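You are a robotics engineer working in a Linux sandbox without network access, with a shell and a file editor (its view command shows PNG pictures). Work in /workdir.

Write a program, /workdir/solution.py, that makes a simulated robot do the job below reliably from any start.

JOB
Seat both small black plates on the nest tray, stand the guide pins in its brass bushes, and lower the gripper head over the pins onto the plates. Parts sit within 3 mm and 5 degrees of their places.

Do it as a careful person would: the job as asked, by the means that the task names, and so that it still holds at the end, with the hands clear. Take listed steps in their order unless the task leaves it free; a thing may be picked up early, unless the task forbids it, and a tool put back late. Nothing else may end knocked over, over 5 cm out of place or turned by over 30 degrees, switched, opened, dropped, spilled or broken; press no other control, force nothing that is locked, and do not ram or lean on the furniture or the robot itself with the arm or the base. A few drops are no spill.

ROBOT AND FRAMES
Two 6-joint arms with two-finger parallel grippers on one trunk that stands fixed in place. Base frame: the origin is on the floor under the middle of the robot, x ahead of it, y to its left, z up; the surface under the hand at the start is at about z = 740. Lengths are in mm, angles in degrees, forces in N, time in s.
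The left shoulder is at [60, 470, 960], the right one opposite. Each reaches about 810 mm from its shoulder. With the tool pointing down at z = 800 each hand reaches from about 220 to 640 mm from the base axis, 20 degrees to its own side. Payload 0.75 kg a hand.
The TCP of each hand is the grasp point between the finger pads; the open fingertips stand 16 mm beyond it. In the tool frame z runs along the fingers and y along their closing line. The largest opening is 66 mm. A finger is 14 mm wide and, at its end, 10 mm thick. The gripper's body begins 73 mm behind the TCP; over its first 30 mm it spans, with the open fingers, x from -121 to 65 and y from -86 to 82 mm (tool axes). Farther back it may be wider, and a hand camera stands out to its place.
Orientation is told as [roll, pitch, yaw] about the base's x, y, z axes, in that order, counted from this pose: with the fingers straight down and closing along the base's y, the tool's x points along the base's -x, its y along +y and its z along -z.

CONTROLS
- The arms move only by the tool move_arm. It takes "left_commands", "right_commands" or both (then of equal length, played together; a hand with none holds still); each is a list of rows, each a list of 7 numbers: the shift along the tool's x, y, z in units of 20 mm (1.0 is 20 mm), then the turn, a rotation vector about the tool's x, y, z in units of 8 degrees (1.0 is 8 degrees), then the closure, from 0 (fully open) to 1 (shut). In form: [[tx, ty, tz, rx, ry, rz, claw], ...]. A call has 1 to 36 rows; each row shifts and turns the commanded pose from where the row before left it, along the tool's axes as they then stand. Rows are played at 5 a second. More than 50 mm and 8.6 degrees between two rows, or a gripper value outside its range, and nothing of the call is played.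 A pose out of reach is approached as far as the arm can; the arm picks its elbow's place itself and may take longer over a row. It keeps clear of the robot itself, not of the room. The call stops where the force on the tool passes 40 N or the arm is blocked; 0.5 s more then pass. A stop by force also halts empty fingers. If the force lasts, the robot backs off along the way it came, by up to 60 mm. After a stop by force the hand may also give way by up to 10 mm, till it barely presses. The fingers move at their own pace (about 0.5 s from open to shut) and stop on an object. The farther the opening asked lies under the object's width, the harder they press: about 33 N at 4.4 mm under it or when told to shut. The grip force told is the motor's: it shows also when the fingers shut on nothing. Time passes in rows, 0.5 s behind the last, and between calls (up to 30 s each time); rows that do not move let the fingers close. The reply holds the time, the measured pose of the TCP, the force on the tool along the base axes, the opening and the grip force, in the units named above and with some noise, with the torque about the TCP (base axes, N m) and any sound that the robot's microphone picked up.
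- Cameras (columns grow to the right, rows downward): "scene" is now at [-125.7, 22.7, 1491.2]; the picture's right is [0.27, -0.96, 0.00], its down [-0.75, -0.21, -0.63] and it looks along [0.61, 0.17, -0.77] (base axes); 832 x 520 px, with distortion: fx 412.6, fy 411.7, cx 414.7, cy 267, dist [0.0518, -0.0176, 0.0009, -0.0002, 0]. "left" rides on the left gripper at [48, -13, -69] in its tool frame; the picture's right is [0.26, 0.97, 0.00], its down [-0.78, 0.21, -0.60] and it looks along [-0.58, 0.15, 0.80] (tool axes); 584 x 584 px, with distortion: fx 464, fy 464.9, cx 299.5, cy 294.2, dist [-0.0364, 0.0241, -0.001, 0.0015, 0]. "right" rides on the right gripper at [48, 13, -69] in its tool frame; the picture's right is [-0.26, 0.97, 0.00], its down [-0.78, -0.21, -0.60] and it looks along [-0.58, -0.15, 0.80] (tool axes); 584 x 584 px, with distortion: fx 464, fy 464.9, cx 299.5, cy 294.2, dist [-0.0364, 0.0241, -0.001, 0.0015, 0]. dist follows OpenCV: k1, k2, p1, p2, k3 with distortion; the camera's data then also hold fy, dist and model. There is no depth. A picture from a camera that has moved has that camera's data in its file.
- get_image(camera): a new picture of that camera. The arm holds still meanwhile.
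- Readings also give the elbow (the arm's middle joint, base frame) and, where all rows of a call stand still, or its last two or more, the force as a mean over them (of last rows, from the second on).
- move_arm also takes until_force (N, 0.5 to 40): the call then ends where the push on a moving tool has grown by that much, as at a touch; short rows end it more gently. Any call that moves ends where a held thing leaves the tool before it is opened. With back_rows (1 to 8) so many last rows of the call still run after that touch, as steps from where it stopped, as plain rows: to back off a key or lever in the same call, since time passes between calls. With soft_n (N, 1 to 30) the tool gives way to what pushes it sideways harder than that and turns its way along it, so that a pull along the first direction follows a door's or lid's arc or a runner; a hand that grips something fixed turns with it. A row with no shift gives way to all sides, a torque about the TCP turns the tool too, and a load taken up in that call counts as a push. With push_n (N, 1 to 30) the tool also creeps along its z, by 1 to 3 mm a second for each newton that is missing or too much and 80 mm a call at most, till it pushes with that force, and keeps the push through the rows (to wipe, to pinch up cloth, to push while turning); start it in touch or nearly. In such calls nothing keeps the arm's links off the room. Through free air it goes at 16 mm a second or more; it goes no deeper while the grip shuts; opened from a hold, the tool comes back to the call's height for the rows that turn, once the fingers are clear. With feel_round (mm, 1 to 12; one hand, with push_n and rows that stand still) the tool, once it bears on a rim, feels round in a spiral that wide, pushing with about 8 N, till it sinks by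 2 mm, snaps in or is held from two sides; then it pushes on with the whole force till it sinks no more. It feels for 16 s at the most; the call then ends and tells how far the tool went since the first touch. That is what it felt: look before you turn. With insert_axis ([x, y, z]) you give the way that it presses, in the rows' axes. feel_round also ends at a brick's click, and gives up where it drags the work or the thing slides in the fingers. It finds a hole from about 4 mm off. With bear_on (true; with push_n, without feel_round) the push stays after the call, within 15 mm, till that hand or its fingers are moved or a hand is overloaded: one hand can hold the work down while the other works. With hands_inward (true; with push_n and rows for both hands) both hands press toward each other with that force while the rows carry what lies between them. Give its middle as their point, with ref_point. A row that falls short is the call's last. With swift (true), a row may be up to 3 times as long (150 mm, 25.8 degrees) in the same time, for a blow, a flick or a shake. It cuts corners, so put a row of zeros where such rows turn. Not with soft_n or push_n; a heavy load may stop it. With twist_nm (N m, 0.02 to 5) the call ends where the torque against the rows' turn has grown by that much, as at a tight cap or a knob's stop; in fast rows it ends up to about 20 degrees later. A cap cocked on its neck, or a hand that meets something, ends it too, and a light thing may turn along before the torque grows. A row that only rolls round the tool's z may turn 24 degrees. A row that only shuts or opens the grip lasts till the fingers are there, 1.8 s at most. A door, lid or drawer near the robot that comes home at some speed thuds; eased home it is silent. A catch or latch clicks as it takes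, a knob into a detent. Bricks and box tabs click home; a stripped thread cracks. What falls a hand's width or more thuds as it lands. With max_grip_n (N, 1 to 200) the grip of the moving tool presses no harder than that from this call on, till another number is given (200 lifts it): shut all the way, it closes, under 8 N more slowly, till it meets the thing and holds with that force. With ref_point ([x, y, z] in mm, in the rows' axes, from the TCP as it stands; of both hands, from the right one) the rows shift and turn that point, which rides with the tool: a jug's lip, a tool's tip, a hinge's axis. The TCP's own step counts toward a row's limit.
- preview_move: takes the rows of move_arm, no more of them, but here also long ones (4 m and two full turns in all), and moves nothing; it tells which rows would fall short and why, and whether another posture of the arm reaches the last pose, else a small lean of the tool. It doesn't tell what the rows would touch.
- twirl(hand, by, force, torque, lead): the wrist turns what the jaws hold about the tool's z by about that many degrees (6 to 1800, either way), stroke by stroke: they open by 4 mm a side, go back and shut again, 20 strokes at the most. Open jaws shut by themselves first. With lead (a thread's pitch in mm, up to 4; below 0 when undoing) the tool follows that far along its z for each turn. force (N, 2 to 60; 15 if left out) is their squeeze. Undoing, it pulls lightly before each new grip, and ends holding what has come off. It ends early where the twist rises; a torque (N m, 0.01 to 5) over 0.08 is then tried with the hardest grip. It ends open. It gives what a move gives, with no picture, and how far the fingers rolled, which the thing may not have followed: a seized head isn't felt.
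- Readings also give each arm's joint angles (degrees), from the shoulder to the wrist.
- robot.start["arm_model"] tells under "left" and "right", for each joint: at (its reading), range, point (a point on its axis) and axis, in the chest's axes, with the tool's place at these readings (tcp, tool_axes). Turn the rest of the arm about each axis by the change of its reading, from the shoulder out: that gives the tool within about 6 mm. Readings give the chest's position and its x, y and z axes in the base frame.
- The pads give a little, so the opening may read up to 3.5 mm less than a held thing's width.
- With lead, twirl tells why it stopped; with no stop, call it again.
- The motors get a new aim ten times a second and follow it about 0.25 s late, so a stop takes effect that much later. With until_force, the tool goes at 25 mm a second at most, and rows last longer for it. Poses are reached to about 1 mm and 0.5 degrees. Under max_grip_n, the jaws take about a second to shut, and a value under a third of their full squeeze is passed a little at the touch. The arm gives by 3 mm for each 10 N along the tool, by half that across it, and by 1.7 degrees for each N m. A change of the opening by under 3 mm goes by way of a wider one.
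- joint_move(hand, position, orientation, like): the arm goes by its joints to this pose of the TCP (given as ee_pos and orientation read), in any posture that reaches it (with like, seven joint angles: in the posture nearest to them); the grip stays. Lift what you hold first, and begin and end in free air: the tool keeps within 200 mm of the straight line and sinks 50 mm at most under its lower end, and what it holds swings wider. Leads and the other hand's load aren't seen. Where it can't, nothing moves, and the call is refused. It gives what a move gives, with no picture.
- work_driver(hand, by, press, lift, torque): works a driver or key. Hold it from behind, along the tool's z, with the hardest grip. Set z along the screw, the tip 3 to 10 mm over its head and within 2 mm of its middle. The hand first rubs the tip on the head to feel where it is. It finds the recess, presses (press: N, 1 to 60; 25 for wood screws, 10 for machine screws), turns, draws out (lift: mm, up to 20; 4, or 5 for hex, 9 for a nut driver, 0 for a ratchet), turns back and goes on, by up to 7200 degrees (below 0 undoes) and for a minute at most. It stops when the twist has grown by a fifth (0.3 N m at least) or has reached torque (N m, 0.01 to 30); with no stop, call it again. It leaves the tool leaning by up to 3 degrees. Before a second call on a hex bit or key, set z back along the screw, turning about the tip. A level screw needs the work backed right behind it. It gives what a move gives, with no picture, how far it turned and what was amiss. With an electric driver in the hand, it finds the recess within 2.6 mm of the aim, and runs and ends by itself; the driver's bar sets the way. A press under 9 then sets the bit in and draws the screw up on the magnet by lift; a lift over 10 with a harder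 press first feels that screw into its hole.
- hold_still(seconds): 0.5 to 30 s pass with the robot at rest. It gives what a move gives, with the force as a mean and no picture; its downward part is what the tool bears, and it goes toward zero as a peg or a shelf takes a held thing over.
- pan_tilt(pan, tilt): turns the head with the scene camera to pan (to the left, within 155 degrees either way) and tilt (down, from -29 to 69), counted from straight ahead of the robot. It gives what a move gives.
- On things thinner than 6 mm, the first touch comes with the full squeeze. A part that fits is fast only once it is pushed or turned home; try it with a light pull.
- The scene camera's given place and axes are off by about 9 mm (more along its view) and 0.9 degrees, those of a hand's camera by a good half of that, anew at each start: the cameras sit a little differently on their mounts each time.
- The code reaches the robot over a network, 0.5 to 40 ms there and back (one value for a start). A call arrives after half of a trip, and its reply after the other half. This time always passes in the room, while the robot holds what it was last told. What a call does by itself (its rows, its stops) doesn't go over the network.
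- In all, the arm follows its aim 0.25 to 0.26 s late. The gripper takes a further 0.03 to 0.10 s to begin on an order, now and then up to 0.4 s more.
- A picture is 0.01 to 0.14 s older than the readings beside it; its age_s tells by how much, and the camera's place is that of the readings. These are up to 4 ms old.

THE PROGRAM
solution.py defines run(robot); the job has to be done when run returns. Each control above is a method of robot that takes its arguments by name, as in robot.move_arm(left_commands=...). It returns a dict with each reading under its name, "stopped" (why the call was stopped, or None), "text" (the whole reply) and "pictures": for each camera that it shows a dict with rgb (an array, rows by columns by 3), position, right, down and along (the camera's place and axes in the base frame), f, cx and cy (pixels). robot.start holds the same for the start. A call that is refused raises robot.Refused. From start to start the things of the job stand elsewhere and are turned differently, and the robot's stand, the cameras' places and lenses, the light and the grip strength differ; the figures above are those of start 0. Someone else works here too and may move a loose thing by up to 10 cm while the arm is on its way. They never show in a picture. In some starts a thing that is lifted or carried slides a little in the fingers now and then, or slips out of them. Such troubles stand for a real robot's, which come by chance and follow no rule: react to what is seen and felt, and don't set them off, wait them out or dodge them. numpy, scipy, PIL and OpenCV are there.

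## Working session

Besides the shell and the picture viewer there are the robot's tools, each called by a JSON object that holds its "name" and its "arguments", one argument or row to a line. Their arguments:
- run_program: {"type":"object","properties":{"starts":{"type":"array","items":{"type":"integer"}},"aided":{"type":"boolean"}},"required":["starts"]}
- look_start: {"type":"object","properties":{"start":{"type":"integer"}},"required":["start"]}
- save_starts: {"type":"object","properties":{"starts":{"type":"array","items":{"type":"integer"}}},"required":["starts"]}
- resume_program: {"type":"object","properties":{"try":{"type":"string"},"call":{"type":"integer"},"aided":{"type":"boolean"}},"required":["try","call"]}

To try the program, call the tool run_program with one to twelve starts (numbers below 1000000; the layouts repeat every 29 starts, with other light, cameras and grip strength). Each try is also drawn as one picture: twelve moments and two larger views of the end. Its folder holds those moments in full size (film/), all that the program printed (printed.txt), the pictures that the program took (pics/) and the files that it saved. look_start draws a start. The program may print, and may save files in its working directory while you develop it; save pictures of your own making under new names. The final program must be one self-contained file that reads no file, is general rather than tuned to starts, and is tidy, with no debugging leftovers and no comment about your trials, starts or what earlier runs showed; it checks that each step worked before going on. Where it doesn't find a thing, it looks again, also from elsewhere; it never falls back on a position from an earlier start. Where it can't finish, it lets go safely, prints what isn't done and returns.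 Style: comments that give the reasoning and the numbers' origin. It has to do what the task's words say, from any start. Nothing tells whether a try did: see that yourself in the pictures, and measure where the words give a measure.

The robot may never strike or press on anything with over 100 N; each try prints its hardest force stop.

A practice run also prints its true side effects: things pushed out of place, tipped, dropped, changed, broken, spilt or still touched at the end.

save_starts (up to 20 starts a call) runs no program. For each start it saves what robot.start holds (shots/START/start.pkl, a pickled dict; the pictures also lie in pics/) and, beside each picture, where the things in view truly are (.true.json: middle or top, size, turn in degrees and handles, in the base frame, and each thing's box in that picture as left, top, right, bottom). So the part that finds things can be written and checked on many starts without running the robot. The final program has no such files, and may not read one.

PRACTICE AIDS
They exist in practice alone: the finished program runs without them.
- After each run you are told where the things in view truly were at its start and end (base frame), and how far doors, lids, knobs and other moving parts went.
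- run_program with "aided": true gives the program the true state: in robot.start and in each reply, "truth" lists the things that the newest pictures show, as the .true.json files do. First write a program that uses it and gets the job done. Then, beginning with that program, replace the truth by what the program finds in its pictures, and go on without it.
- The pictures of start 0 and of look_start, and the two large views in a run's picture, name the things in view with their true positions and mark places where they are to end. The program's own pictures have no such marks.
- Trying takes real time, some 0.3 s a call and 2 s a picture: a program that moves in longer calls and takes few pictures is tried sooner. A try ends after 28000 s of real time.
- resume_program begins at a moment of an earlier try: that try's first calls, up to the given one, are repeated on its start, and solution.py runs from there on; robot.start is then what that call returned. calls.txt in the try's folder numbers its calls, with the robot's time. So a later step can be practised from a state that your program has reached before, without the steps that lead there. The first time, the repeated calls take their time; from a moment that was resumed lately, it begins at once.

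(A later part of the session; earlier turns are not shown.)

View /workdir/v/a.png

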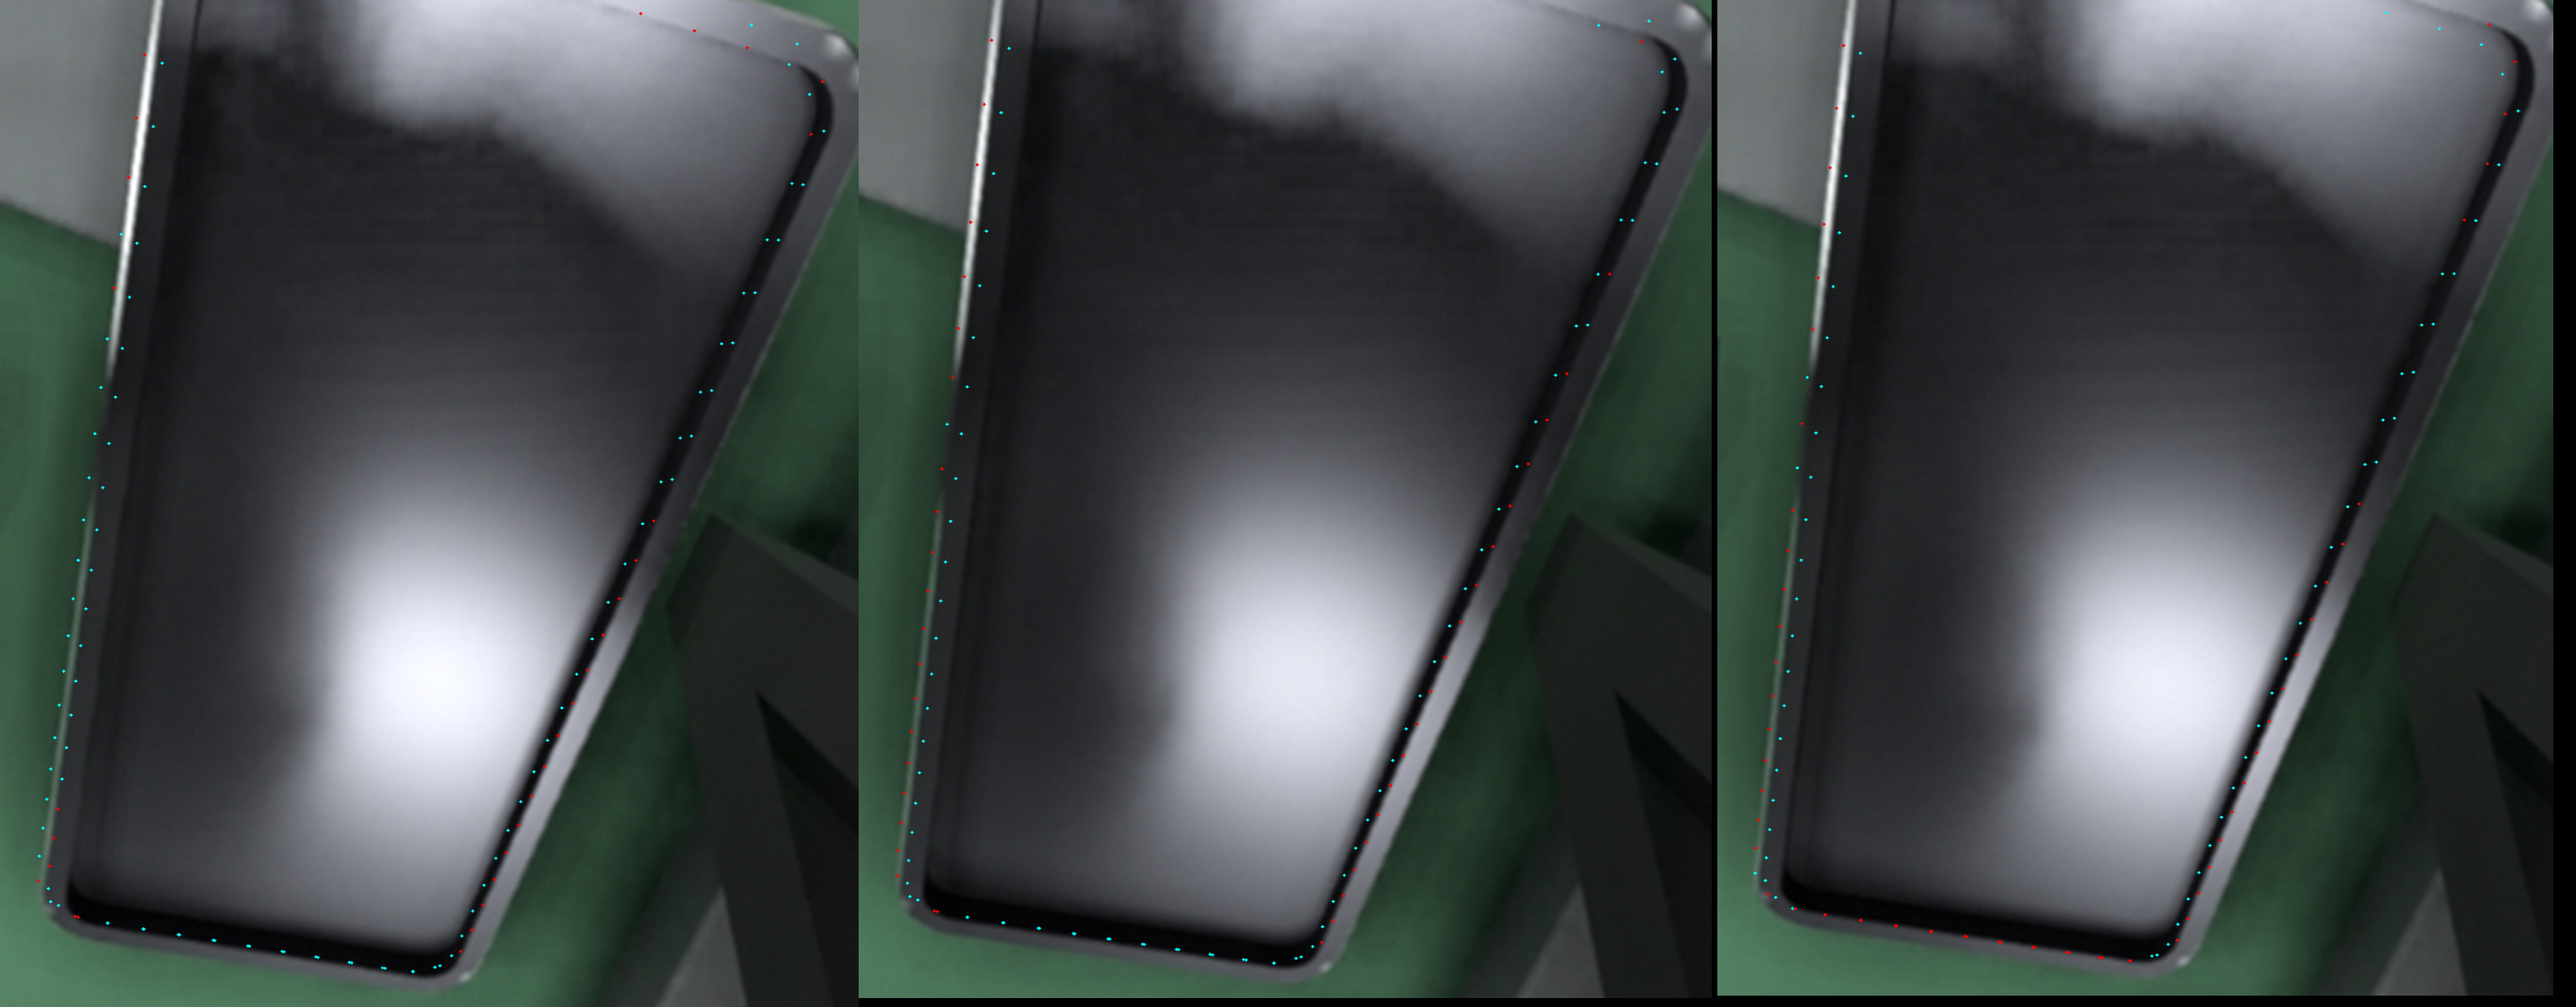

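```bash
cd /workdir && ls && wc -l src/*.py && cat build.sh
```

```text
T5.pkl
T5b.pkl
__pycache__
ba.pkl
base.py
build.sh
cal8.pkl
crop.py
dev.py
ev.py
exp_band.py
exp_close.py
exp_data.py
exp_drop.py
exp_feel.py
exp_fine.py
exp_first.py
exp_hand.py
exp_lift.py
exp_noise.py
exp_survey.py
exp_touch.py
fitshape.py
grid.py
kin.py
lg.sh
lib.py
mont.py
pics
pv.py
resume_tail.py
rs.sh
runs
shots
show.py
sight.pkl
solution.py
src
start0
sub.py
t1.py
t10.py
t11.py
t12.py
t13.py
t14.py
t15.py
t16.py
t17.py
t18.py
t19.py
t2.py
t20.py
t21.py
t22.py
t23.py
t24.py
t25.py
t26.py
t27.py
t28.py
t29.py
t3.py
t30.py
t31.py
t32.py
t33.py
t34.py
t35.py
t36.py
t37.py
t38.py
t39.py
t4.py
t40.py
t41.py
t42.py
t43.py
t44.py
t45.py
t46.py
t47.py
t48.py
t49.py
t5.py
t50.py
t51.py
t52.py
t53.py
t6.py
t7.py
t8.py
t9.py
top.py
truth.pkl
v
vis0.py
   95 src/10_geom.py
  137 src/12_shapes.py
   42 src/14_things.py
  233 src/16_vision.py
   53 src/17_find.py
   49 src/18_hand.py
   72 src/19_linkage.py
  184 src/20_arm.py
  105 src/30_room.py
  201 src/35_plan.py
  242 src/40_cell.py
  321 src/50_job.py
   38 src/dev_rec.py
 1772 total
#!/bin/bash
# build.sh [extra files]  -> solution.py with dev tail
cat src/[0-9]*.py "$@" src/dev_rec.py > solution.py
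```

```bash
cd /workdir && cat src/10_geom.py src/12_shapes.py src/14_things.py
```

```text
import collections
import copy
import functools
import itertools
import math

import cv2
import numpy as np
from scipy.optimize import least_squares
from scipy.spatial import ConvexHull
from scipy.spatial.transform import Rotation

TABLE = 740.0  # height of the bench top, from the task
UP = np.array([0.0, 0.0, 1.0])


class GiveUp(Exception):
    """The job can't be finished."""


class Mishap(Exception):
    """A step went wrong in a way that a fresh look and another try may mend."""


# ---------------------------------------------------------------- poses (4x4, mm and degrees)

def unit(v):
    return v / (np.linalg.norm(v, axis=-1, keepdims=True) + 1e-12)


def pose(rotation=np.eye(3), place=(0, 0, 0)):
    T = np.eye(4)
    T[:3, :3], T[:3, 3] = rotation, place
    return T


def shift(x, y=0.0, z=0.0):
    return pose(place=x if np.ndim(x) else (x, y, z))


def turn(x, y=0.0, z=0.0):
    """The pose of a rotation vector."""
    return pose(cv2.Rodrigues(np.radians(np.array(x if np.ndim(x) else (x, y, z), float)))[0])


def nudge(x):
    """The pose of six numbers: a shift and a rotation vector."""
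    T = turn(x[3:6])
    T[:3, 3] = x[:3]
    return T


def numbers(T):
    """The inverse of nudge."""
    return np.r_[T[:3, 3], np.degrees(Rotation.from_matrix(T[:3, :3]).as_rotvec())]


def inverse(T):
    return pose(T[:3, :3].T, -T[:3, :3].T @ T[:3, 3])


def carry(T, points):
    return np.asarray(points, float) @ T[:3, :3].T + T[:3, 3]


def angle(a, b):
    return float(np.degrees(np.arccos(np.clip(unit(a) @ unit(b), -1, 1))))


def heading(v):
    return float(np.degrees(np.arctan2(v[1], v[0])))


def gap(A, B):
    """Distance and angle between two poses."""
    d = numbers(inverse(A) @ B)
    return np.linalg.norm(d[:3]), np.linalg.norm(d[3:])


def aimed(T, axis):
    """T turned the shortest way, about its origin, so that its z runs along axis."""
    return pose(turn(unit(np.cross(T[:3, 2], axis)) * angle(T[:3, 2], axis))[:3, :3] @ T[:3, :3], T[:3, 3])


def tool_axes(azimuth, lean=0.0, roll=0.0):
    """Fingers down, then leaning toward azimuth; the hand camera is on the trailing side."""
    return turn(0, 0, azimuth) @ turn(0, -lean, 0) @ turn(roll, 0, 0) @ turn(0, 180, 0)


def about_z(a):
    return np.array([[math.cos(a), -math.sin(a), 0], [math.sin(a), math.cos(a), 0], [0, 0, 1]])


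def about_y(a):
    return np.array([[math.cos(a), 0, math.sin(a)], [0, 1, 0], [-math.sin(a), 0, math.cos(a)]])


# ---------------------------------------------------------------- shapes

class Solid:
    """A convex body. Its planes tell what lies inside it and what it hides."""
    rims = ()

    def __init__(self, corners):
        self.corners = np.array(corners, float)
        self.planes = np.unique(ConvexHull(self.corners).equations.round(5), axis=0)

    def uprights(self, eye):
        return np.zeros((0, 3))

    def hides(self, eye, points, margin):
        """Whether the body, grown by margin, stands between the eye and each point."""
        at_eye = self.planes[:, :3] @ eye + self.planes[:, 3] - margin
        rate = (points - eye) @ self.planes[:, :3].T + 1e-9
        crossing = -at_eye / rate
        enters = np.where(rate < 0, crossing, 0).max(1)
        return enters < np.where(rate > 0, crossing, 1).min(1, initial=1)


def outline(length, width, radius, spacing):
    """Points round a rectangle with rounded corners, and the direction of the line at each."""
    points, tangents = [], []
    for quarter in range(4):
        a, b = np.array((length, width)[::-1 if quarter % 2 else 1]) / 2
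        count = int(np.ceil(2 * (b - radius) / spacing))
        side = [(a, ((i + 0.5) / count * 2 - 1) * (b - radius), np.pi / 2) for i in range(count)]
        count = max(int(np.ceil(radius * np.pi / 2 / spacing)), 3) if radius else 0
        arc = [(a - radius * (1 - np.cos(w)), b - radius * (1 - np.sin(w)), w + np.pi / 2)
               for w in (np.arange(count) + 0.5) / max(count, 1) * np.pi / 2]
        R = about_z(quarter * np.pi / 2)
        points += [R @ (x, y, 0) for x, y, _ in side + arc]
        tangents += [R @ (np.cos(w), np.sin(w), 0) for _, _, w in side + arc]
    return np.array(points), np.array(tangents)


class Prism(Solid):
    """An upright box, rounded box or cylinder. rims says which of its bottom and top edges show."""

    def __init__(self, length, width, radius, bottom, top, x=0.0, y=0.0, rims="bottom top", spacing=5.0):
        self.radius = radius
        self.axes = np.array([(x + sx * (length / 2 - radius), y + sy * (width / 2 - radius), 0)
                              for sx, sy in ((1, 1), (-1, 1), (-1, -1), (1, -1))])
        arcs = [(axis, np.radians(90 * i + w)) for i, axis in enumerate(self.axes) for w in (0, 30, 60, 90)]
        super().__init__(np.unique([axis + (radius * np.cos(w), radius * np.sin(w), z)
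                                    for axis, w in arcs for z in (bottom, top)], axis=0))
        points, tangents = outline(length, width, radius, spacing)
        self.rims = [(points + (x, y, z), tangents) for name, z in (("bottom", bottom), ("top", top)) if name in rims]
        count = int((top - bottom) / spacing + 0.3)
        self.heights = bottom + (np.arange(count) + 0.5) / max(count, 1) * (top - bottom)

    def uprights(self, eye):
        """Points on the upright edges: sharp corners, or where the line of sight grazes round ones."""
        feet = list(self.axes) if not self.radius else []
        for quarter, axis in enumerate(self.axes if self.radius else []):
            away = (eye - axis)[:2]
            spread = np.degrees(np.arccos(min(self.radius / (np.linalg.norm(away) + 1e-6), 1)))
            for w in (heading(away) + spread, heading(away) - spread):
                if w % 360 // 90 == quarter:
                    feet.append(axis + about_z(np.radians(w)) @ (self.radius, 0, 0))
        return np.array([foot + UP * z for foot in feet for z in self.heights]).reshape(-1, 3)


def cylinder(diameter, bottom, top, x=0.0, y=0.0, **options):
    return Prism(diameter, diameter, diameter / 2, bottom, top, x, y, **options)


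def mark(length, width, radius, z, x=0.0, y=0.0, spacing=5.0):
    """A level outline on a surface: a bore's mouth, a change of colour or a drawn line."""
    points, tangents = outline(length, width, radius, spacing)
    return points + (x, y, z), tangents


def segment(a, b, count):
    a, b = np.array(a, float), np.array(b, float)
    return np.linspace(a, b, count + 2)[1:-1], np.tile(unit(b - a), (count, 1))


def lattice(low, high, spacing):
    """Points that fill a box."""
    steps = [np.linspace(a, b, int(np.ceil(abs(b - a) / spacing)) + 1) for a, b in zip(low, high)]
    return np.array(list(itertools.product(*steps)))


class Shape:
    """A thing as prisms, with further edges (marks) and thin dark lines on it."""

    def __init__(self, name, solids, marks=(), lines=()):
        self.name, self.solids = name, solids
        curves = [rim for solid in solids for rim in solid.rims] + list(marks) + list(lines)
        self.points, self.tangents = (np.vstack(part) for part in zip(*curves))
        self.is_line = np.arange(len(self.points)) >= len(self.points) - sum(len(p) for p, _ in lines)
        self.corners = np.vstack([solid.corners for solid in solids])
        self.middle = (self.corners.min(0) + self.corners.max(0)) / 2
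        self.cloud = np.vstack([lattice(solid.corners.min(0), solid.corners.max(0), 9) for solid in solids])

    def distance(self, points):
        """About how far the nearest of these points is from the shape."""
        return min((points @ solid.planes[:, :3].T + solid.planes[:, 3]).max(1).min() for solid in self.solids)

    def hides(self, eye, points, margin):
        return np.any([solid.hides(eye, points, margin) for solid in self.solids], axis=0)

    def edges(self, eye):
        """The edge points that can be seen from eye, their directions, and which are on lines."""
        uprights = np.vstack([solid.uprights(eye) for solid in self.solids])
        points = np.vstack([self.points, uprights])
        tangents = np.vstack([self.tangents, np.tile(UP, (len(uprights), 1))])
        seen = ~self.hides(eye, points, -0.25)
        return points[seen], tangents[seen], np.r_[self.is_line, np.zeros(len(uprights), bool)][seen]


class Thing:
    """A shape at a pose."""

    def __init__(self, shape, T, score=0.0):
        self.shape, self.pose, self.score = shape, T, score

    @property
    def middle(self):
        return carry(self.pose, self.shape.middle)

    @property
    def corners(self):
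        return carry(self.pose, self.shape.corners)

    @property
    def cloud(self):
        return carry(self.pose, self.shape.cloud)

    def hides(self, eye, points, margin):
        back = inverse(self.pose)
        return self.shape.hides(carry(back, eye), carry(back, points), margin)


# The things of the job, measured in pictures from several sides. Each stands on its z = 0.
NEST_Y, BUSH_Y, BUSH_TOP = 32.0, 84.0, 34.0
TRAY = Shape(
    "tray",
    [Prism(114.5, 199.2, 0, 0, 13.5, rims="top", spacing=8)]
    + [Prism(89, 43.5, 5, 13.5, 28, y=y, rims="", spacing=99) for y in (-NEST_Y, NEST_Y)]
    + [Prism(85, 38.8, 4, 28, 31.3, y=y, rims="top") for y in (-NEST_Y, NEST_Y)]
    + [cylinder(20.2, 13.5, BUSH_TOP, y=y, rims="top", spacing=3) for y in (-BUSH_Y, BUSH_Y)],
    marks=[mark(5.8, 5.8, 2.9, 31.3, y=y) for y in (-NEST_Y, NEST_Y)]
    + [mark(13.6, 13.6, 6.8, BUSH_TOP, y=y) for y in (-BUSH_Y, BUSH_Y)],
    lines=[mark(75, 29, 3.5, 31.3, y=y) for y in (-NEST_Y, NEST_Y)])

# Black glass with a bright bevel. The sides mirror what is round them, so their foot doesn't show.
PLATE = Shape("plate", [Prism(92.3, 46.2, 6, 0, 6.8, rims="top", spacing=4),
                        Prism(89.8, 43.6, 4.8, 6.8, 8, rims="top", spacing=4)])
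PIN_LENGTH, PIN_FLOOR, PIN_X = 94.0, 5.0, 25.0  # and where a pin's foot stands in the block
# Both ends taper over 3 mm. They tell where along its axis the pin is, so they get many points.
PIN = Shape("pin", [cylinder(12, 3.2, PIN_LENGTH - 3.2, spacing=3), cylinder(8.4, 0, PIN_LENGTH, rims="", spacing=199)],
            marks=[mark(8.4, 8.4, 4.2, z, spacing=1.5) for z in (0, PIN_LENGTH)])
BLOCK = Shape("pin block", [Prism(100, 40, 0, 0, 25)])
# A beam with a bush at each end, two cups bolted under it, and a block with a knob on top.
BEAM_Z, GRIP_Z = 34.0, 61.0  # the beam's underside, and the block's middle
HEAD = Shape(
    "head",
    [Prism(196, 29.8, 0, BEAM_Z, 41.7, spacing=6), Prism(43.8, 39.8, 0, 41.7, 79.8), cylinder(33.7, 79.8, 90.8, rims="top")]
    + [cylinder(21, 41.7, 53.6, x, rims="top", spacing=3) for x in (-BUSH_Y, BUSH_Y)]
    + [cylinder(21.6, 0, 2.5, x, rims="bottom", spacing=3) for x in (-NEST_Y, NEST_Y)]
    + [cylinder(12, 2.5, 47, x, rims="", spacing=99) for x in (-NEST_Y, NEST_Y)]
    + [cylinder(6, 47, 53, x, rims="", spacing=99) for x in (-NEST_Y, NEST_Y)],
    marks=[mark(14.7, 14.7, 7.35, 53.6, x) for x in (-BUSH_Y, BUSH_Y)]
    + [mark(15.7, 15.7, 7.85, BEAM_Z, x) for x in (-BUSH_Y, BUSH_Y)])
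# Other loose things on the bench, which the hands have to miss.
STAND = Shape("stand", [Prism(140, 48, 0, 0, 5, rims="top")] + [Prism(16, 40, 0, 5, 42, x, rims="top") for x in (-58, 58)])
REST = Shape("rest", [Prism(150, 75, 0, 0, 4, rims="top")] + [Prism(150, 7.6, 0, 4, 16, y=y, rims="top") for y in (-28, 28)])
CASE = Shape("case", [Prism(98, 52, 0, 0, 16)])
# Where the parts belong in the tray's frame, in the order of the job.
# A plate is hollow and drops over its nest's boss onto the ledge; a pin stands on the tray's base.
PLACES = {PLATE: [shift(0, y, 28) for y in (NEST_Y, -NEST_Y)], PIN: [shift(0, y, 13.5) for y in (BUSH_Y, -BUSH_Y)],
          HEAD: [shift(0, 0, 36) @ turn(0, 0, 90)]}
WEIGHTS = {PLATE: 0.05, PIN: 0.08, HEAD: 0.44}  # kg, from the force readings
```

```bash
cd /workdir && cat src/16_vision.py src/17_find.py src/18_hand.py
```

```text
# ---------------------------------------------------------------- pictures

class View:
    """A picture with the lens's distortion taken out, and the pose of its camera."""

    def __init__(self, shot, camera):
        self.focal, self.centre = np.array([shot["f"], shot["fy"]]), np.array([shot["cx"], shot["cy"]])
        K = np.array([[shot["f"], 0, shot["cx"]], [0, shot["fy"], shot["cy"]], [0, 0, 1]])
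        self.size = np.array(shot["rgb"].shape[1::-1])
        maps = cv2.initUndistortRectifyMap(K, np.array(shot["dist"], float), None, K, self.size, cv2.CV_32FC1)
        self.rgb = cv2.remap(shot["rgb"], *maps, cv2.INTER_CUBIC, borderMode=cv2.BORDER_REPLICATE)
        self.smooth = cv2.GaussianBlur(self.rgb.astype("f4"), (0, 0), 0.7)
        self.camera = camera
        self.uncover()

    def at(self, camera):
        view = copy.copy(self)
        view.camera = camera
        return view

    def uncover(self):
        self.clear = np.zeros(self.size[::-1], "u1")  # where the picture isn't covered by a hand
        self.clear[4:-4, 4:-4] = 1

    def cover(self, corners, margin=7):
        """Blank out a convex body, given by its corners in the camera's frame."""
        near = 4.0
        front, back = corners[corners[:, 2] >= near], corners[corners[:, 2] < near]
        cuts = [a + (b - a) * (a[2] - near) / (a[2] - b[2]) for a in front for b in back]
        if len(front):
            hull = cv2.convexHull(self.project(np.array([*front, *cuts]), np.eye(4)).round().astype("i4"))
            cv2.fillConvexPoly(self.clear, hull, 0)
            cv2.polylines(self.clear, [hull], True, 0, 2 * margin)

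    def project(self, points, to_camera=None):
        p = carry(inverse(self.camera) if to_camera is None else to_camera, points)
        return p[..., :2] / np.maximum(p[..., 2:], 1) * self.focal + self.centre

    def rays(self, pixels):
        flat = (np.asarray(pixels, float) - self.centre) / self.focal
        return np.concatenate([flat, np.ones_like(flat[..., :1])], -1) @ self.camera[:3, :3].T

    def shows(self, pixels):
        u, v = np.moveaxis(np.clip(pixels.round(), 0, self.size - 1).astype(int), -1, 0)
        return self.clear[v, u] > 0

    def colours(self, pixels):
        return cv2.remap(self.smooth, np.atleast_3d(pixels).astype("f4"), None, cv2.INTER_LINEAR)

    def seek(self, pixels, normals, is_line, reach):
        """The clearest edges (or dark lines) along each pixel's normal: how far off, and how clear (0 to 1)."""
        steps = np.arange(-reach - 2.5, reach + 2.6, 0.5)
        track = pixels[:, None] + normals[:, None] * steps[:, None]
        along = (normals[:, ::-1] * (-1, 1))[:, None]
        profile = sum(self.colours(track + k * along) for k in (-1, 0, 1)) / 3
        grey = profile.mean(2)
        contrast = np.linalg.norm(profile[:, 5:-3] - profile[:, 3:-5], axis=2)
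        groove = np.minimum(grey[:, 8:], grey[:, :-8]) / 2 + (grey[:, 8:] + grey[:, :-8]) / 4 - grey[:, 4:-4]
        strength = np.where(is_line[:, None], groove, contrast)
        before, at, after = strength[:, :-2], strength[:, 1:-1], strength[:, 2:]
        peaks = np.where((at >= before) & (at > after) & (at > FAINTEST_EDGE), at, 0)
        offsets = steps[5:-5] + (before - after) / np.minimum(before - 2 * at + after, -1e-6) / 4
        best = np.arange(len(pixels))[:, None], np.argsort(-peaks)[:, :4]
        return np.clip(offsets[best], -reach, reach), peaks[best] / (peaks[best] + 2 * FAINTEST_EDGE)

    def match(self, shape, to_camera, reach, others=()):
        """A shape's edge points in sight, their pixels and normals, and the edges seen near each."""
        points, tangents, is_line = shape.edges(inverse(to_camera)[:3, 3])
        pixels = self.project(points, to_camera)
        seen = self.shows(pixels)
        for other in others:
            seen &= ~other.hides(self.camera[:3, 3], carry(self.camera @ to_camera, points), 0.0)
        points, pixels = points[seen], pixels[seen]
        normals = unit(self.project(points + 0.1 * tangents[seen], to_camera) - pixels)[:, ::-1] * (1, -1)
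        edges = self.seek(pixels, normals, is_line[seen], reach) if seen.any() else np.zeros((2, 0, 4))
        return points, pixels, normals, *edges


FAINTEST_EDGE = 4.0  # grey levels over a pixel; the cameras' grain stays under this once smoothed


def fit(shape, views, placed, spread, reaches, others=()):
    """Pull a shape's edges onto those in the views. Returns the best numbers x and their covariance.

    placed(x) gives the shape's pose in each camera, and x is expected to be zero within spread.
    Edges are sought within each of the reaches (pixels) in turn. A bevel or a shadow puts a
    second edge beside the right one, so each round climbs from many starts and keeps the best.
    """
    x, prior = np.zeros(len(spread)), np.diag(1 / np.array(spread, float) ** 2)
    starts = np.random.default_rng(0).normal(size=(24, len(x))) * np.linspace(0, 1.5, 24)[:, None] ** 0.5
    for reach in reaches:
        poses, parts = [placed(x + 1e-3 * e) for e in np.eye(len(x))], []
        for i, (view, T) in enumerate(zip(views, placed(x))):
            points, pixels, normals, offsets, clear = view.match(shape, T, reach, others)
            moved = np.array([view.project(points, p[i]) for p in poses]) - pixels
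            parts.append([a[clear[:, 0] > 0] for a in ((moved * normals).sum(2).T / 1e-3, offsets, clear)])
        J, offsets, clear = (np.vstack(part).astype("f4") for part in zip(*parts))
        width, worth = max(reach / 5, 0.6), 0.2  # neighbouring points err alike: five are worth one
        scatter = np.linalg.inv(J.T @ J * len(x) / (len(J) + 1) / (0.4 * reach) ** 2 + prior)
        steps = starts @ np.linalg.cholesky(scatter).T
        climb = np.linalg.inv(0.7 * worth * J.T @ J / width ** 2 + prior)
        for _ in range(12):
            misses = (offsets.T[:, None] - steps.astype("f4") @ J.T) / np.float32(width)
            likely = clear.T[:, None] * np.exp(-0.5 * np.minimum(misses ** 2, 40))
            total = likely.sum(0) + np.float32(0.15)  # a point may also have no edge of its own
            merit = worth * np.log(total).sum(1) - 0.5 * (x + steps) ** 2 @ prior.diagonal()
            steps = steps + (worth / width * ((likely * misses).sum(0) / total) @ J - (x + steps) @ prior) @ climb
        x = x + steps[merit.argmax()]
    weight = 1 - 0.15 / total[merit.argmax()]
    return x, np.linalg.inv(J.T @ (J * weight[:, None]) + prior)


def agreement(thing, views, others=()):
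    """The share of a thing's edge points in sight that lie on an edge in the views, and their number."""
    hits = []
    for view in views:
        offsets, clear = view.match(thing.shape, inverse(view.camera) @ thing.pose, 2.0, others)[3:]
        hits += list(((np.abs(offsets) < 1) & (clear > 0)).any(1))
    return sum(hits) / (len(hits) + 5), len(hits)


def refine(thing, views, reaches=(10, 5, 2.5), spread=(8, 8, 8, 8, 8, 8), others=()):
    """The thing at the pose near its own that fits the views best.

    Of several views each may be aimed a little off, as the joint readings are rounded.
    """
    pivot, slack = shift(thing.middle), [0.15, 0.15] * len(views) if len(views) > 1 else []

    def moved(x):
        return pivot @ nudge(x) @ inverse(pivot) @ thing.pose

    def cameras(x):
        return [view.camera @ turn(*x[6 + 2 * i:8 + 2 * i], 0) if slack else view.camera for i, view in enumerate(views)]

    x, covariance = fit(thing.shape, views, lambda x: [inverse(camera) @ moved(x) for camera in cameras(x)],
                        [*spread, *slack], reaches, others)
    found = Thing(thing.shape, moved(x))
    found.score, found.support = agreement(found, [view.at(camera) for view, camera in zip(views, cameras(x))], others)
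    found.doubt = np.sqrt(np.diag(covariance))[:6]
    return found


class EdgeMap:
    """A grid over the bench: how well the views agree on a level edge, by direction, height and place.

    An edge in a picture may lie at any height along its line of sight, but only at its true
    height does it fall into the same cell from all sides.
    """
    CELL = np.array([3.0, 3.0, 4.0])
    DIRECTIONS = 16

    def __init__(self, views, low, high):
        self.low = np.array(low, float)
        self.count = np.ceil((high - self.low) / self.CELL).astype(int) + 1
        nx, ny, nz = self.count
        centres = self.low + self.CELL * np.moveaxis(np.mgrid[:nx:2, :ny:2, :nz], 0, -1)
        total, seen = np.zeros((self.DIRECTIONS, nx, ny, nz), "f4"), np.full((nx, ny, nz), 0.8, "f4")
        for view in views:
            total += self.edges(view)
            seen += view.shows(view.project(centres)).repeat(2, 0).repeat(2, 1)[:nx, :ny]
        # Print and clutter have edges in all directions; taking off the mean keeps them from fitting anything.
        total = (total - total.mean(0)) / seen
        self.grid = np.ascontiguousarray(np.moveaxis(100 * total, 3, 1)).astype("i2")

    def edges(self, view):
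        dx, dy = (cv2.Sobel(view.smooth, cv2.CV_32F, *order) for order in ((1, 0), (0, 1)))
        thin = cv2.Canny(dx.astype("i2"), dy.astype("i2"), 4 * FAINTEST_EDGE, 8 * FAINTEST_EDGE, L2gradient=True)
        v, u = np.nonzero(thin * view.clear)
        colour = (dx[v, u] ** 2 + dy[v, u] ** 2).argmax(1)
        pixels, tangents = np.c_[u, v], unit(np.c_[-dy[v, u, colour], dx[v, u, colour]])
        rays = view.rays(pixels)
        direction = self.direction(np.cross(np.cross(rays, view.rays(pixels + tangents)), UP))
        eye, heights = view.camera[:3, 3], self.low[2] + self.CELL[2] * np.arange(self.count[2])
        length = (heights[:, None] - eye[2]) / np.minimum(rays[:, 2], -1e-3)
        cells = np.round((eye + length[..., None] * rays - self.low) / self.CELL).astype(int)
        inside = ((cells >= 0) & (cells < self.count)).all(2) & (length > 0)
        hits = np.zeros((self.DIRECTIONS, *self.count), "u1")
        hits[(np.broadcast_to(direction, inside.shape)[inside], *cells[inside].T)] = 100
        flat = hits.reshape(-1, *self.count[1:])
        hits = np.maximum(flat, cv2.dilate(flat, np.ones((3, 3))) // 10 * 7).reshape(hits.shape)
        hits = np.maximum(hits, np.maximum(np.roll(hits, 1, 0), np.roll(hits, -1, 0)) // 10 * 7)
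        return hits * np.float32(0.01)

    def direction(self, tangents):
        half_turns = np.arctan2(tangents[:, 1], tangents[:, 0]) / np.pi
        return np.round(half_turns * self.DIRECTIONS).astype(int) % self.DIRECTIONS

    def erase(self, thing):
        """Take out the edges of a thing that is known."""
        for solid in thing.shape.solids:
            cells = np.round((carry(thing.pose, solid.corners) - self.low) / self.CELL).astype("i4")
            inside = cv2.fillConvexPoly(np.zeros(self.count[:2], "u1"), cv2.convexHull(cells[:, 1::-1].copy()), 1)
            self.grid[:, max(cells[:, 2].min() - 3, 0):cells[:, 2].max() + 1, cv2.dilate(inside, None) > 0] = 0

    def search(self, shape, rests, count, yaws=(0, 360), apart=12.0):
        """The likeliest poses of a shape, best first. rests are its poses but for x, y and yaw.

        Its edges count in four groups, one for each side, and all have to fit: else any long
        line, such as a mat's border, would pass for half a thing.
        """
        size = np.linalg.norm(shape.corners - shape.middle, axis=1).max()
        pad, (nx, ny, nz) = int(size / self.CELL[0]) + 2, self.count
        grid = np.pad(self.grid, ((0, 0), (0, 0), (pad, pad), (pad, pad)))
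        best, which, tried = np.zeros((nx, ny), "f4"), np.zeros((nx, ny), int), []
        for rest in rests:
            rest = shift(-carry(rest, shape.middle) * (1, 1, 0)) @ rest
            points, tangents, _ = shape.edges(carry(inverse(rest), (0, 0, 3000)))
            points, tangents = carry(rest, points), tangents @ rest[:3, :3].T
            sides = np.where(np.abs(tangents[:, 0]) > 0.7, points[:, 1] > 0, 2 + (points[:, 0] > 0))
            groups = [np.flatnonzero((sides == side) & (np.abs(tangents[:, 2]) < 0.5)) for side in range(4)]
            groups = [group[::len(group) // 22 + 1] for group in groups]
            for yaw in np.arange(*yaws, np.degrees(1.6 * self.CELL[0] / size)):
                T, product = turn(0, 0, yaw), np.ones((nx, ny), "f4")
                cells = np.round((carry(T, points) - UP * self.low[2]) / self.CELL).astype(int) + (pad, pad, 0)
                directions = self.direction(tangents @ T[:3, :3].T)
                for group in groups:
                    total = np.zeros((nx, ny), "i2")
                    for (x, y, z), d in zip(cells[group].tolist(), directions[group].tolist()):
                        if 0 <= z < nz:
                            total += grid[d, z, x:x + nx, y:y + ny]
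                    product *= np.maximum(total * np.float32(0.01 / len(group)), 0) + 0.03
                which[product > best] = len(tried)
                np.maximum(best, product, out=best)
                tried.append(T @ rest)
        found = []
        for _ in range(count):
            x, y = map(int, np.unravel_index(best.argmax(), best.shape))
            place = shift(*(self.low + self.CELL * (x, y, 0))[:2])
            found.append(Thing(shape, place @ tried[which[x, y]], best[x, y] ** 0.25))
            cv2.circle(best, (y, x), int(apart / self.CELL[0]), 0, -1)
        return found


# ---------------------------------------------------------------- finding things

def resting(shape, height, about_x=0.0, about_y=0.0):
    """A shape's pose with its middle at a height over the bench, and tilted."""
    return shift(0, 0, TABLE + height) @ turn(about_x, about_y, 0) @ shift(-shape.middle)


# How each thing may lie. A plate may be propped on a rib or a case by its end or by its side.
RESTS = {
    HEAD: [resting(HEAD, 45.4), resting(HEAD, 49, 0, 5), resting(HEAD, 53), resting(HEAD, 20, 90)],
    PLATE: [resting(PLATE, z) for z in (4, 20)] + [resting(PLATE, 12, 0, 11), resting(PLATE, 16, 0, 17),
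                                                   resting(PLATE, 13, 21), resting(PLATE, 8, 8)],
    PIN: [resting(PIN, 6, 0, 90)],
    **{shape: [shift(0, 0, TABLE)] for shape in (BLOCK, CASE, REST, STAND)}}
# And after a fall: anyhow on the tray or on other things.
ODD_RESTS = {
    HEAD: [resting(HEAD, z, *tilt) for z in (24, 32, 40, 50, 58) for tilt in ((90, 0), (70, 0), (110, 0), (90, 10), (90, -10))]
    + [resting(HEAD, z, *tilt) for z in (52, 60, 68, 76, 82) for tilt in ((0, 0), (0, 12), (20, 0))],
    PLATE: [resting(PLATE, z, *tilt) for z in range(12, 45, 4) for tilt in ((0, 0), (0, 10), (0, 22), (15, 0), (35, 0))],
    PIN: [resting(PIN, z, 0, 90 + tilt) for z in range(10, 45, 4) for tilt in (0, 10, 20, 30)]}


def grounded(thing):
    """The thing, raised if its fit has sunk it into the bench."""
    thing.pose = shift(0, 0, max(TABLE - thing.corners[:, 2].min(), 0)) @ thing.pose
    return thing


def showing(thing, views, most=5):
    """The views that show a thing best: much of it, and from near."""
    shares = [view.shows(view.project(thing.corners)).mean() for view in views]
    worth = [share / np.linalg.norm(view.camera[:3, 3] - thing.middle) for share, view in zip(shares, views)]
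    return [views[i] for i in np.argsort(worth)[::-1] if shares[i] > 0.4][:most]


def find(shape, rests, edges, views, others):
    """The thing of this shape that fits the views best, or None if none fits well.

    In the edge map's best guesses, real things have 0.75 to 0.98 of their edges borne out,
    and mistaken ones seldom over 0.6.
    """
    spread = (6, 6, 4, 8, 8, 6) if shape in (HEAD, PLATE, PIN) else (6, 6, 1, 0.3, 0.3, 6)
    best = Thing(shape, np.eye(4), 0.65)
    for guess in edges.search(shape, rests, 12):
        if best.score < 0.85 and showing(guess, views):
            found = refine(guess, showing(guess, views), (8, 4, 2), spread, others)
            sunk = min(other.shape.distance(carry(inverse(other.pose), found.cloud)) for other in others) < -5
            known = any(other.shape is shape and np.linalg.norm(other.middle - found.middle) < 8 for other in others)
            if found.score > best.score and found.support > 80 and not sunk and not known:
                best = found
    return best if best.score > 0.65 else None


# ---------------------------------------------------------------- the hand, in the tool frame

OPENING = 66.0
FINGERTIP = 16.0
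PAD = 7.5  # half a pad's width, from touching the bench with the hand leaning either way


def finger_section(z, width, side):
    """A finger's corners at one z. It is a wedge, measured in the hand cameras' pictures."""
    back = FINGERTIP - max(z, -40.0)
    return [(x, side * (width / 2 + y), z) for x in (-1.4 - 0.36 * back, 8.4 + 0.22 * back)
            for y in (0.0, 1.9 + 0.45 * back)]


def fingers(width):
    """The two fingers, with the edges that stand out against the bench in the hand's own pictures."""
    solids, edges = [], []
    for side in (1, -1):
        solids.append(Solid([c for z in (FINGERTIP, -40, -73) for c in finger_section(z, width, side)]))
        y, z = width / 2 - 0.15, FINGERTIP - 0.4
        edges += [segment((8.4, side * y, z), (-1.4, side * y, z), 10),
                  segment((-1.4, side * y, z), (-12.2, side * (y + 3), z - 30), 25),
                  segment((8.4, side * (y + 1.9), z), (12.2, side * (y + 10.9), z - 20), 20)]
    return Shape("fingers", solids, edges), Shape("fingers' edges", [Solid(np.eye(4)[:, :3])], edges)


@functools.lru_cache
def finger_points(width):
    """Points all over both fingers, on their pads, and on the lobes at their roots."""
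    sections = np.array([finger_section(z, width, side) for side in (1, -1) for z in (16, 13, 10, *range(6, -73, -6))])
    lobes = [lattice((34, side * width / 2, -62), (34, side * (width / 2 + 26), -38), 13) for side in (1, -1)]
    pads = [lattice((-PAD, side * width / 2, 4), (0, side * (width / 2 + 2), FINGERTIP), 4) for side in (1, -1)]
    return np.vstack([(sections + np.roll(sections, k, 1)).reshape(-1, 3) / 2 for k in range(3)] + lobes + pads)


# Within the spans that the task gives: the rail, the bracket on one side of it, the camera
# on the other, and the wrist behind them.
HAND_BOXES = [((-26, -86, -112), (26, 86, -73)), ((-121, -32, -150), (-26, 32, -95)),
              ((26, -28, -92), (67, 28, -58)), ((-40, -40, -235), (40, 40, -112))]
HAND_POINTS = np.vstack([lattice(low, high, 18) for low, high in HAND_BOXES])


def camera_mount(side):
    """The hand camera, as given in the task."""
    s = 1 if side == "left" else -1
    axes = [[0.256 * s, -0.7758, -0.5768], [0.9667, 0.2055 * s, 0.1527 * s], [0.0, -0.5966, 0.8025]]
    return pose(Rotation.from_matrix(axes).as_matrix(), (48, -13 * s, -69))
```

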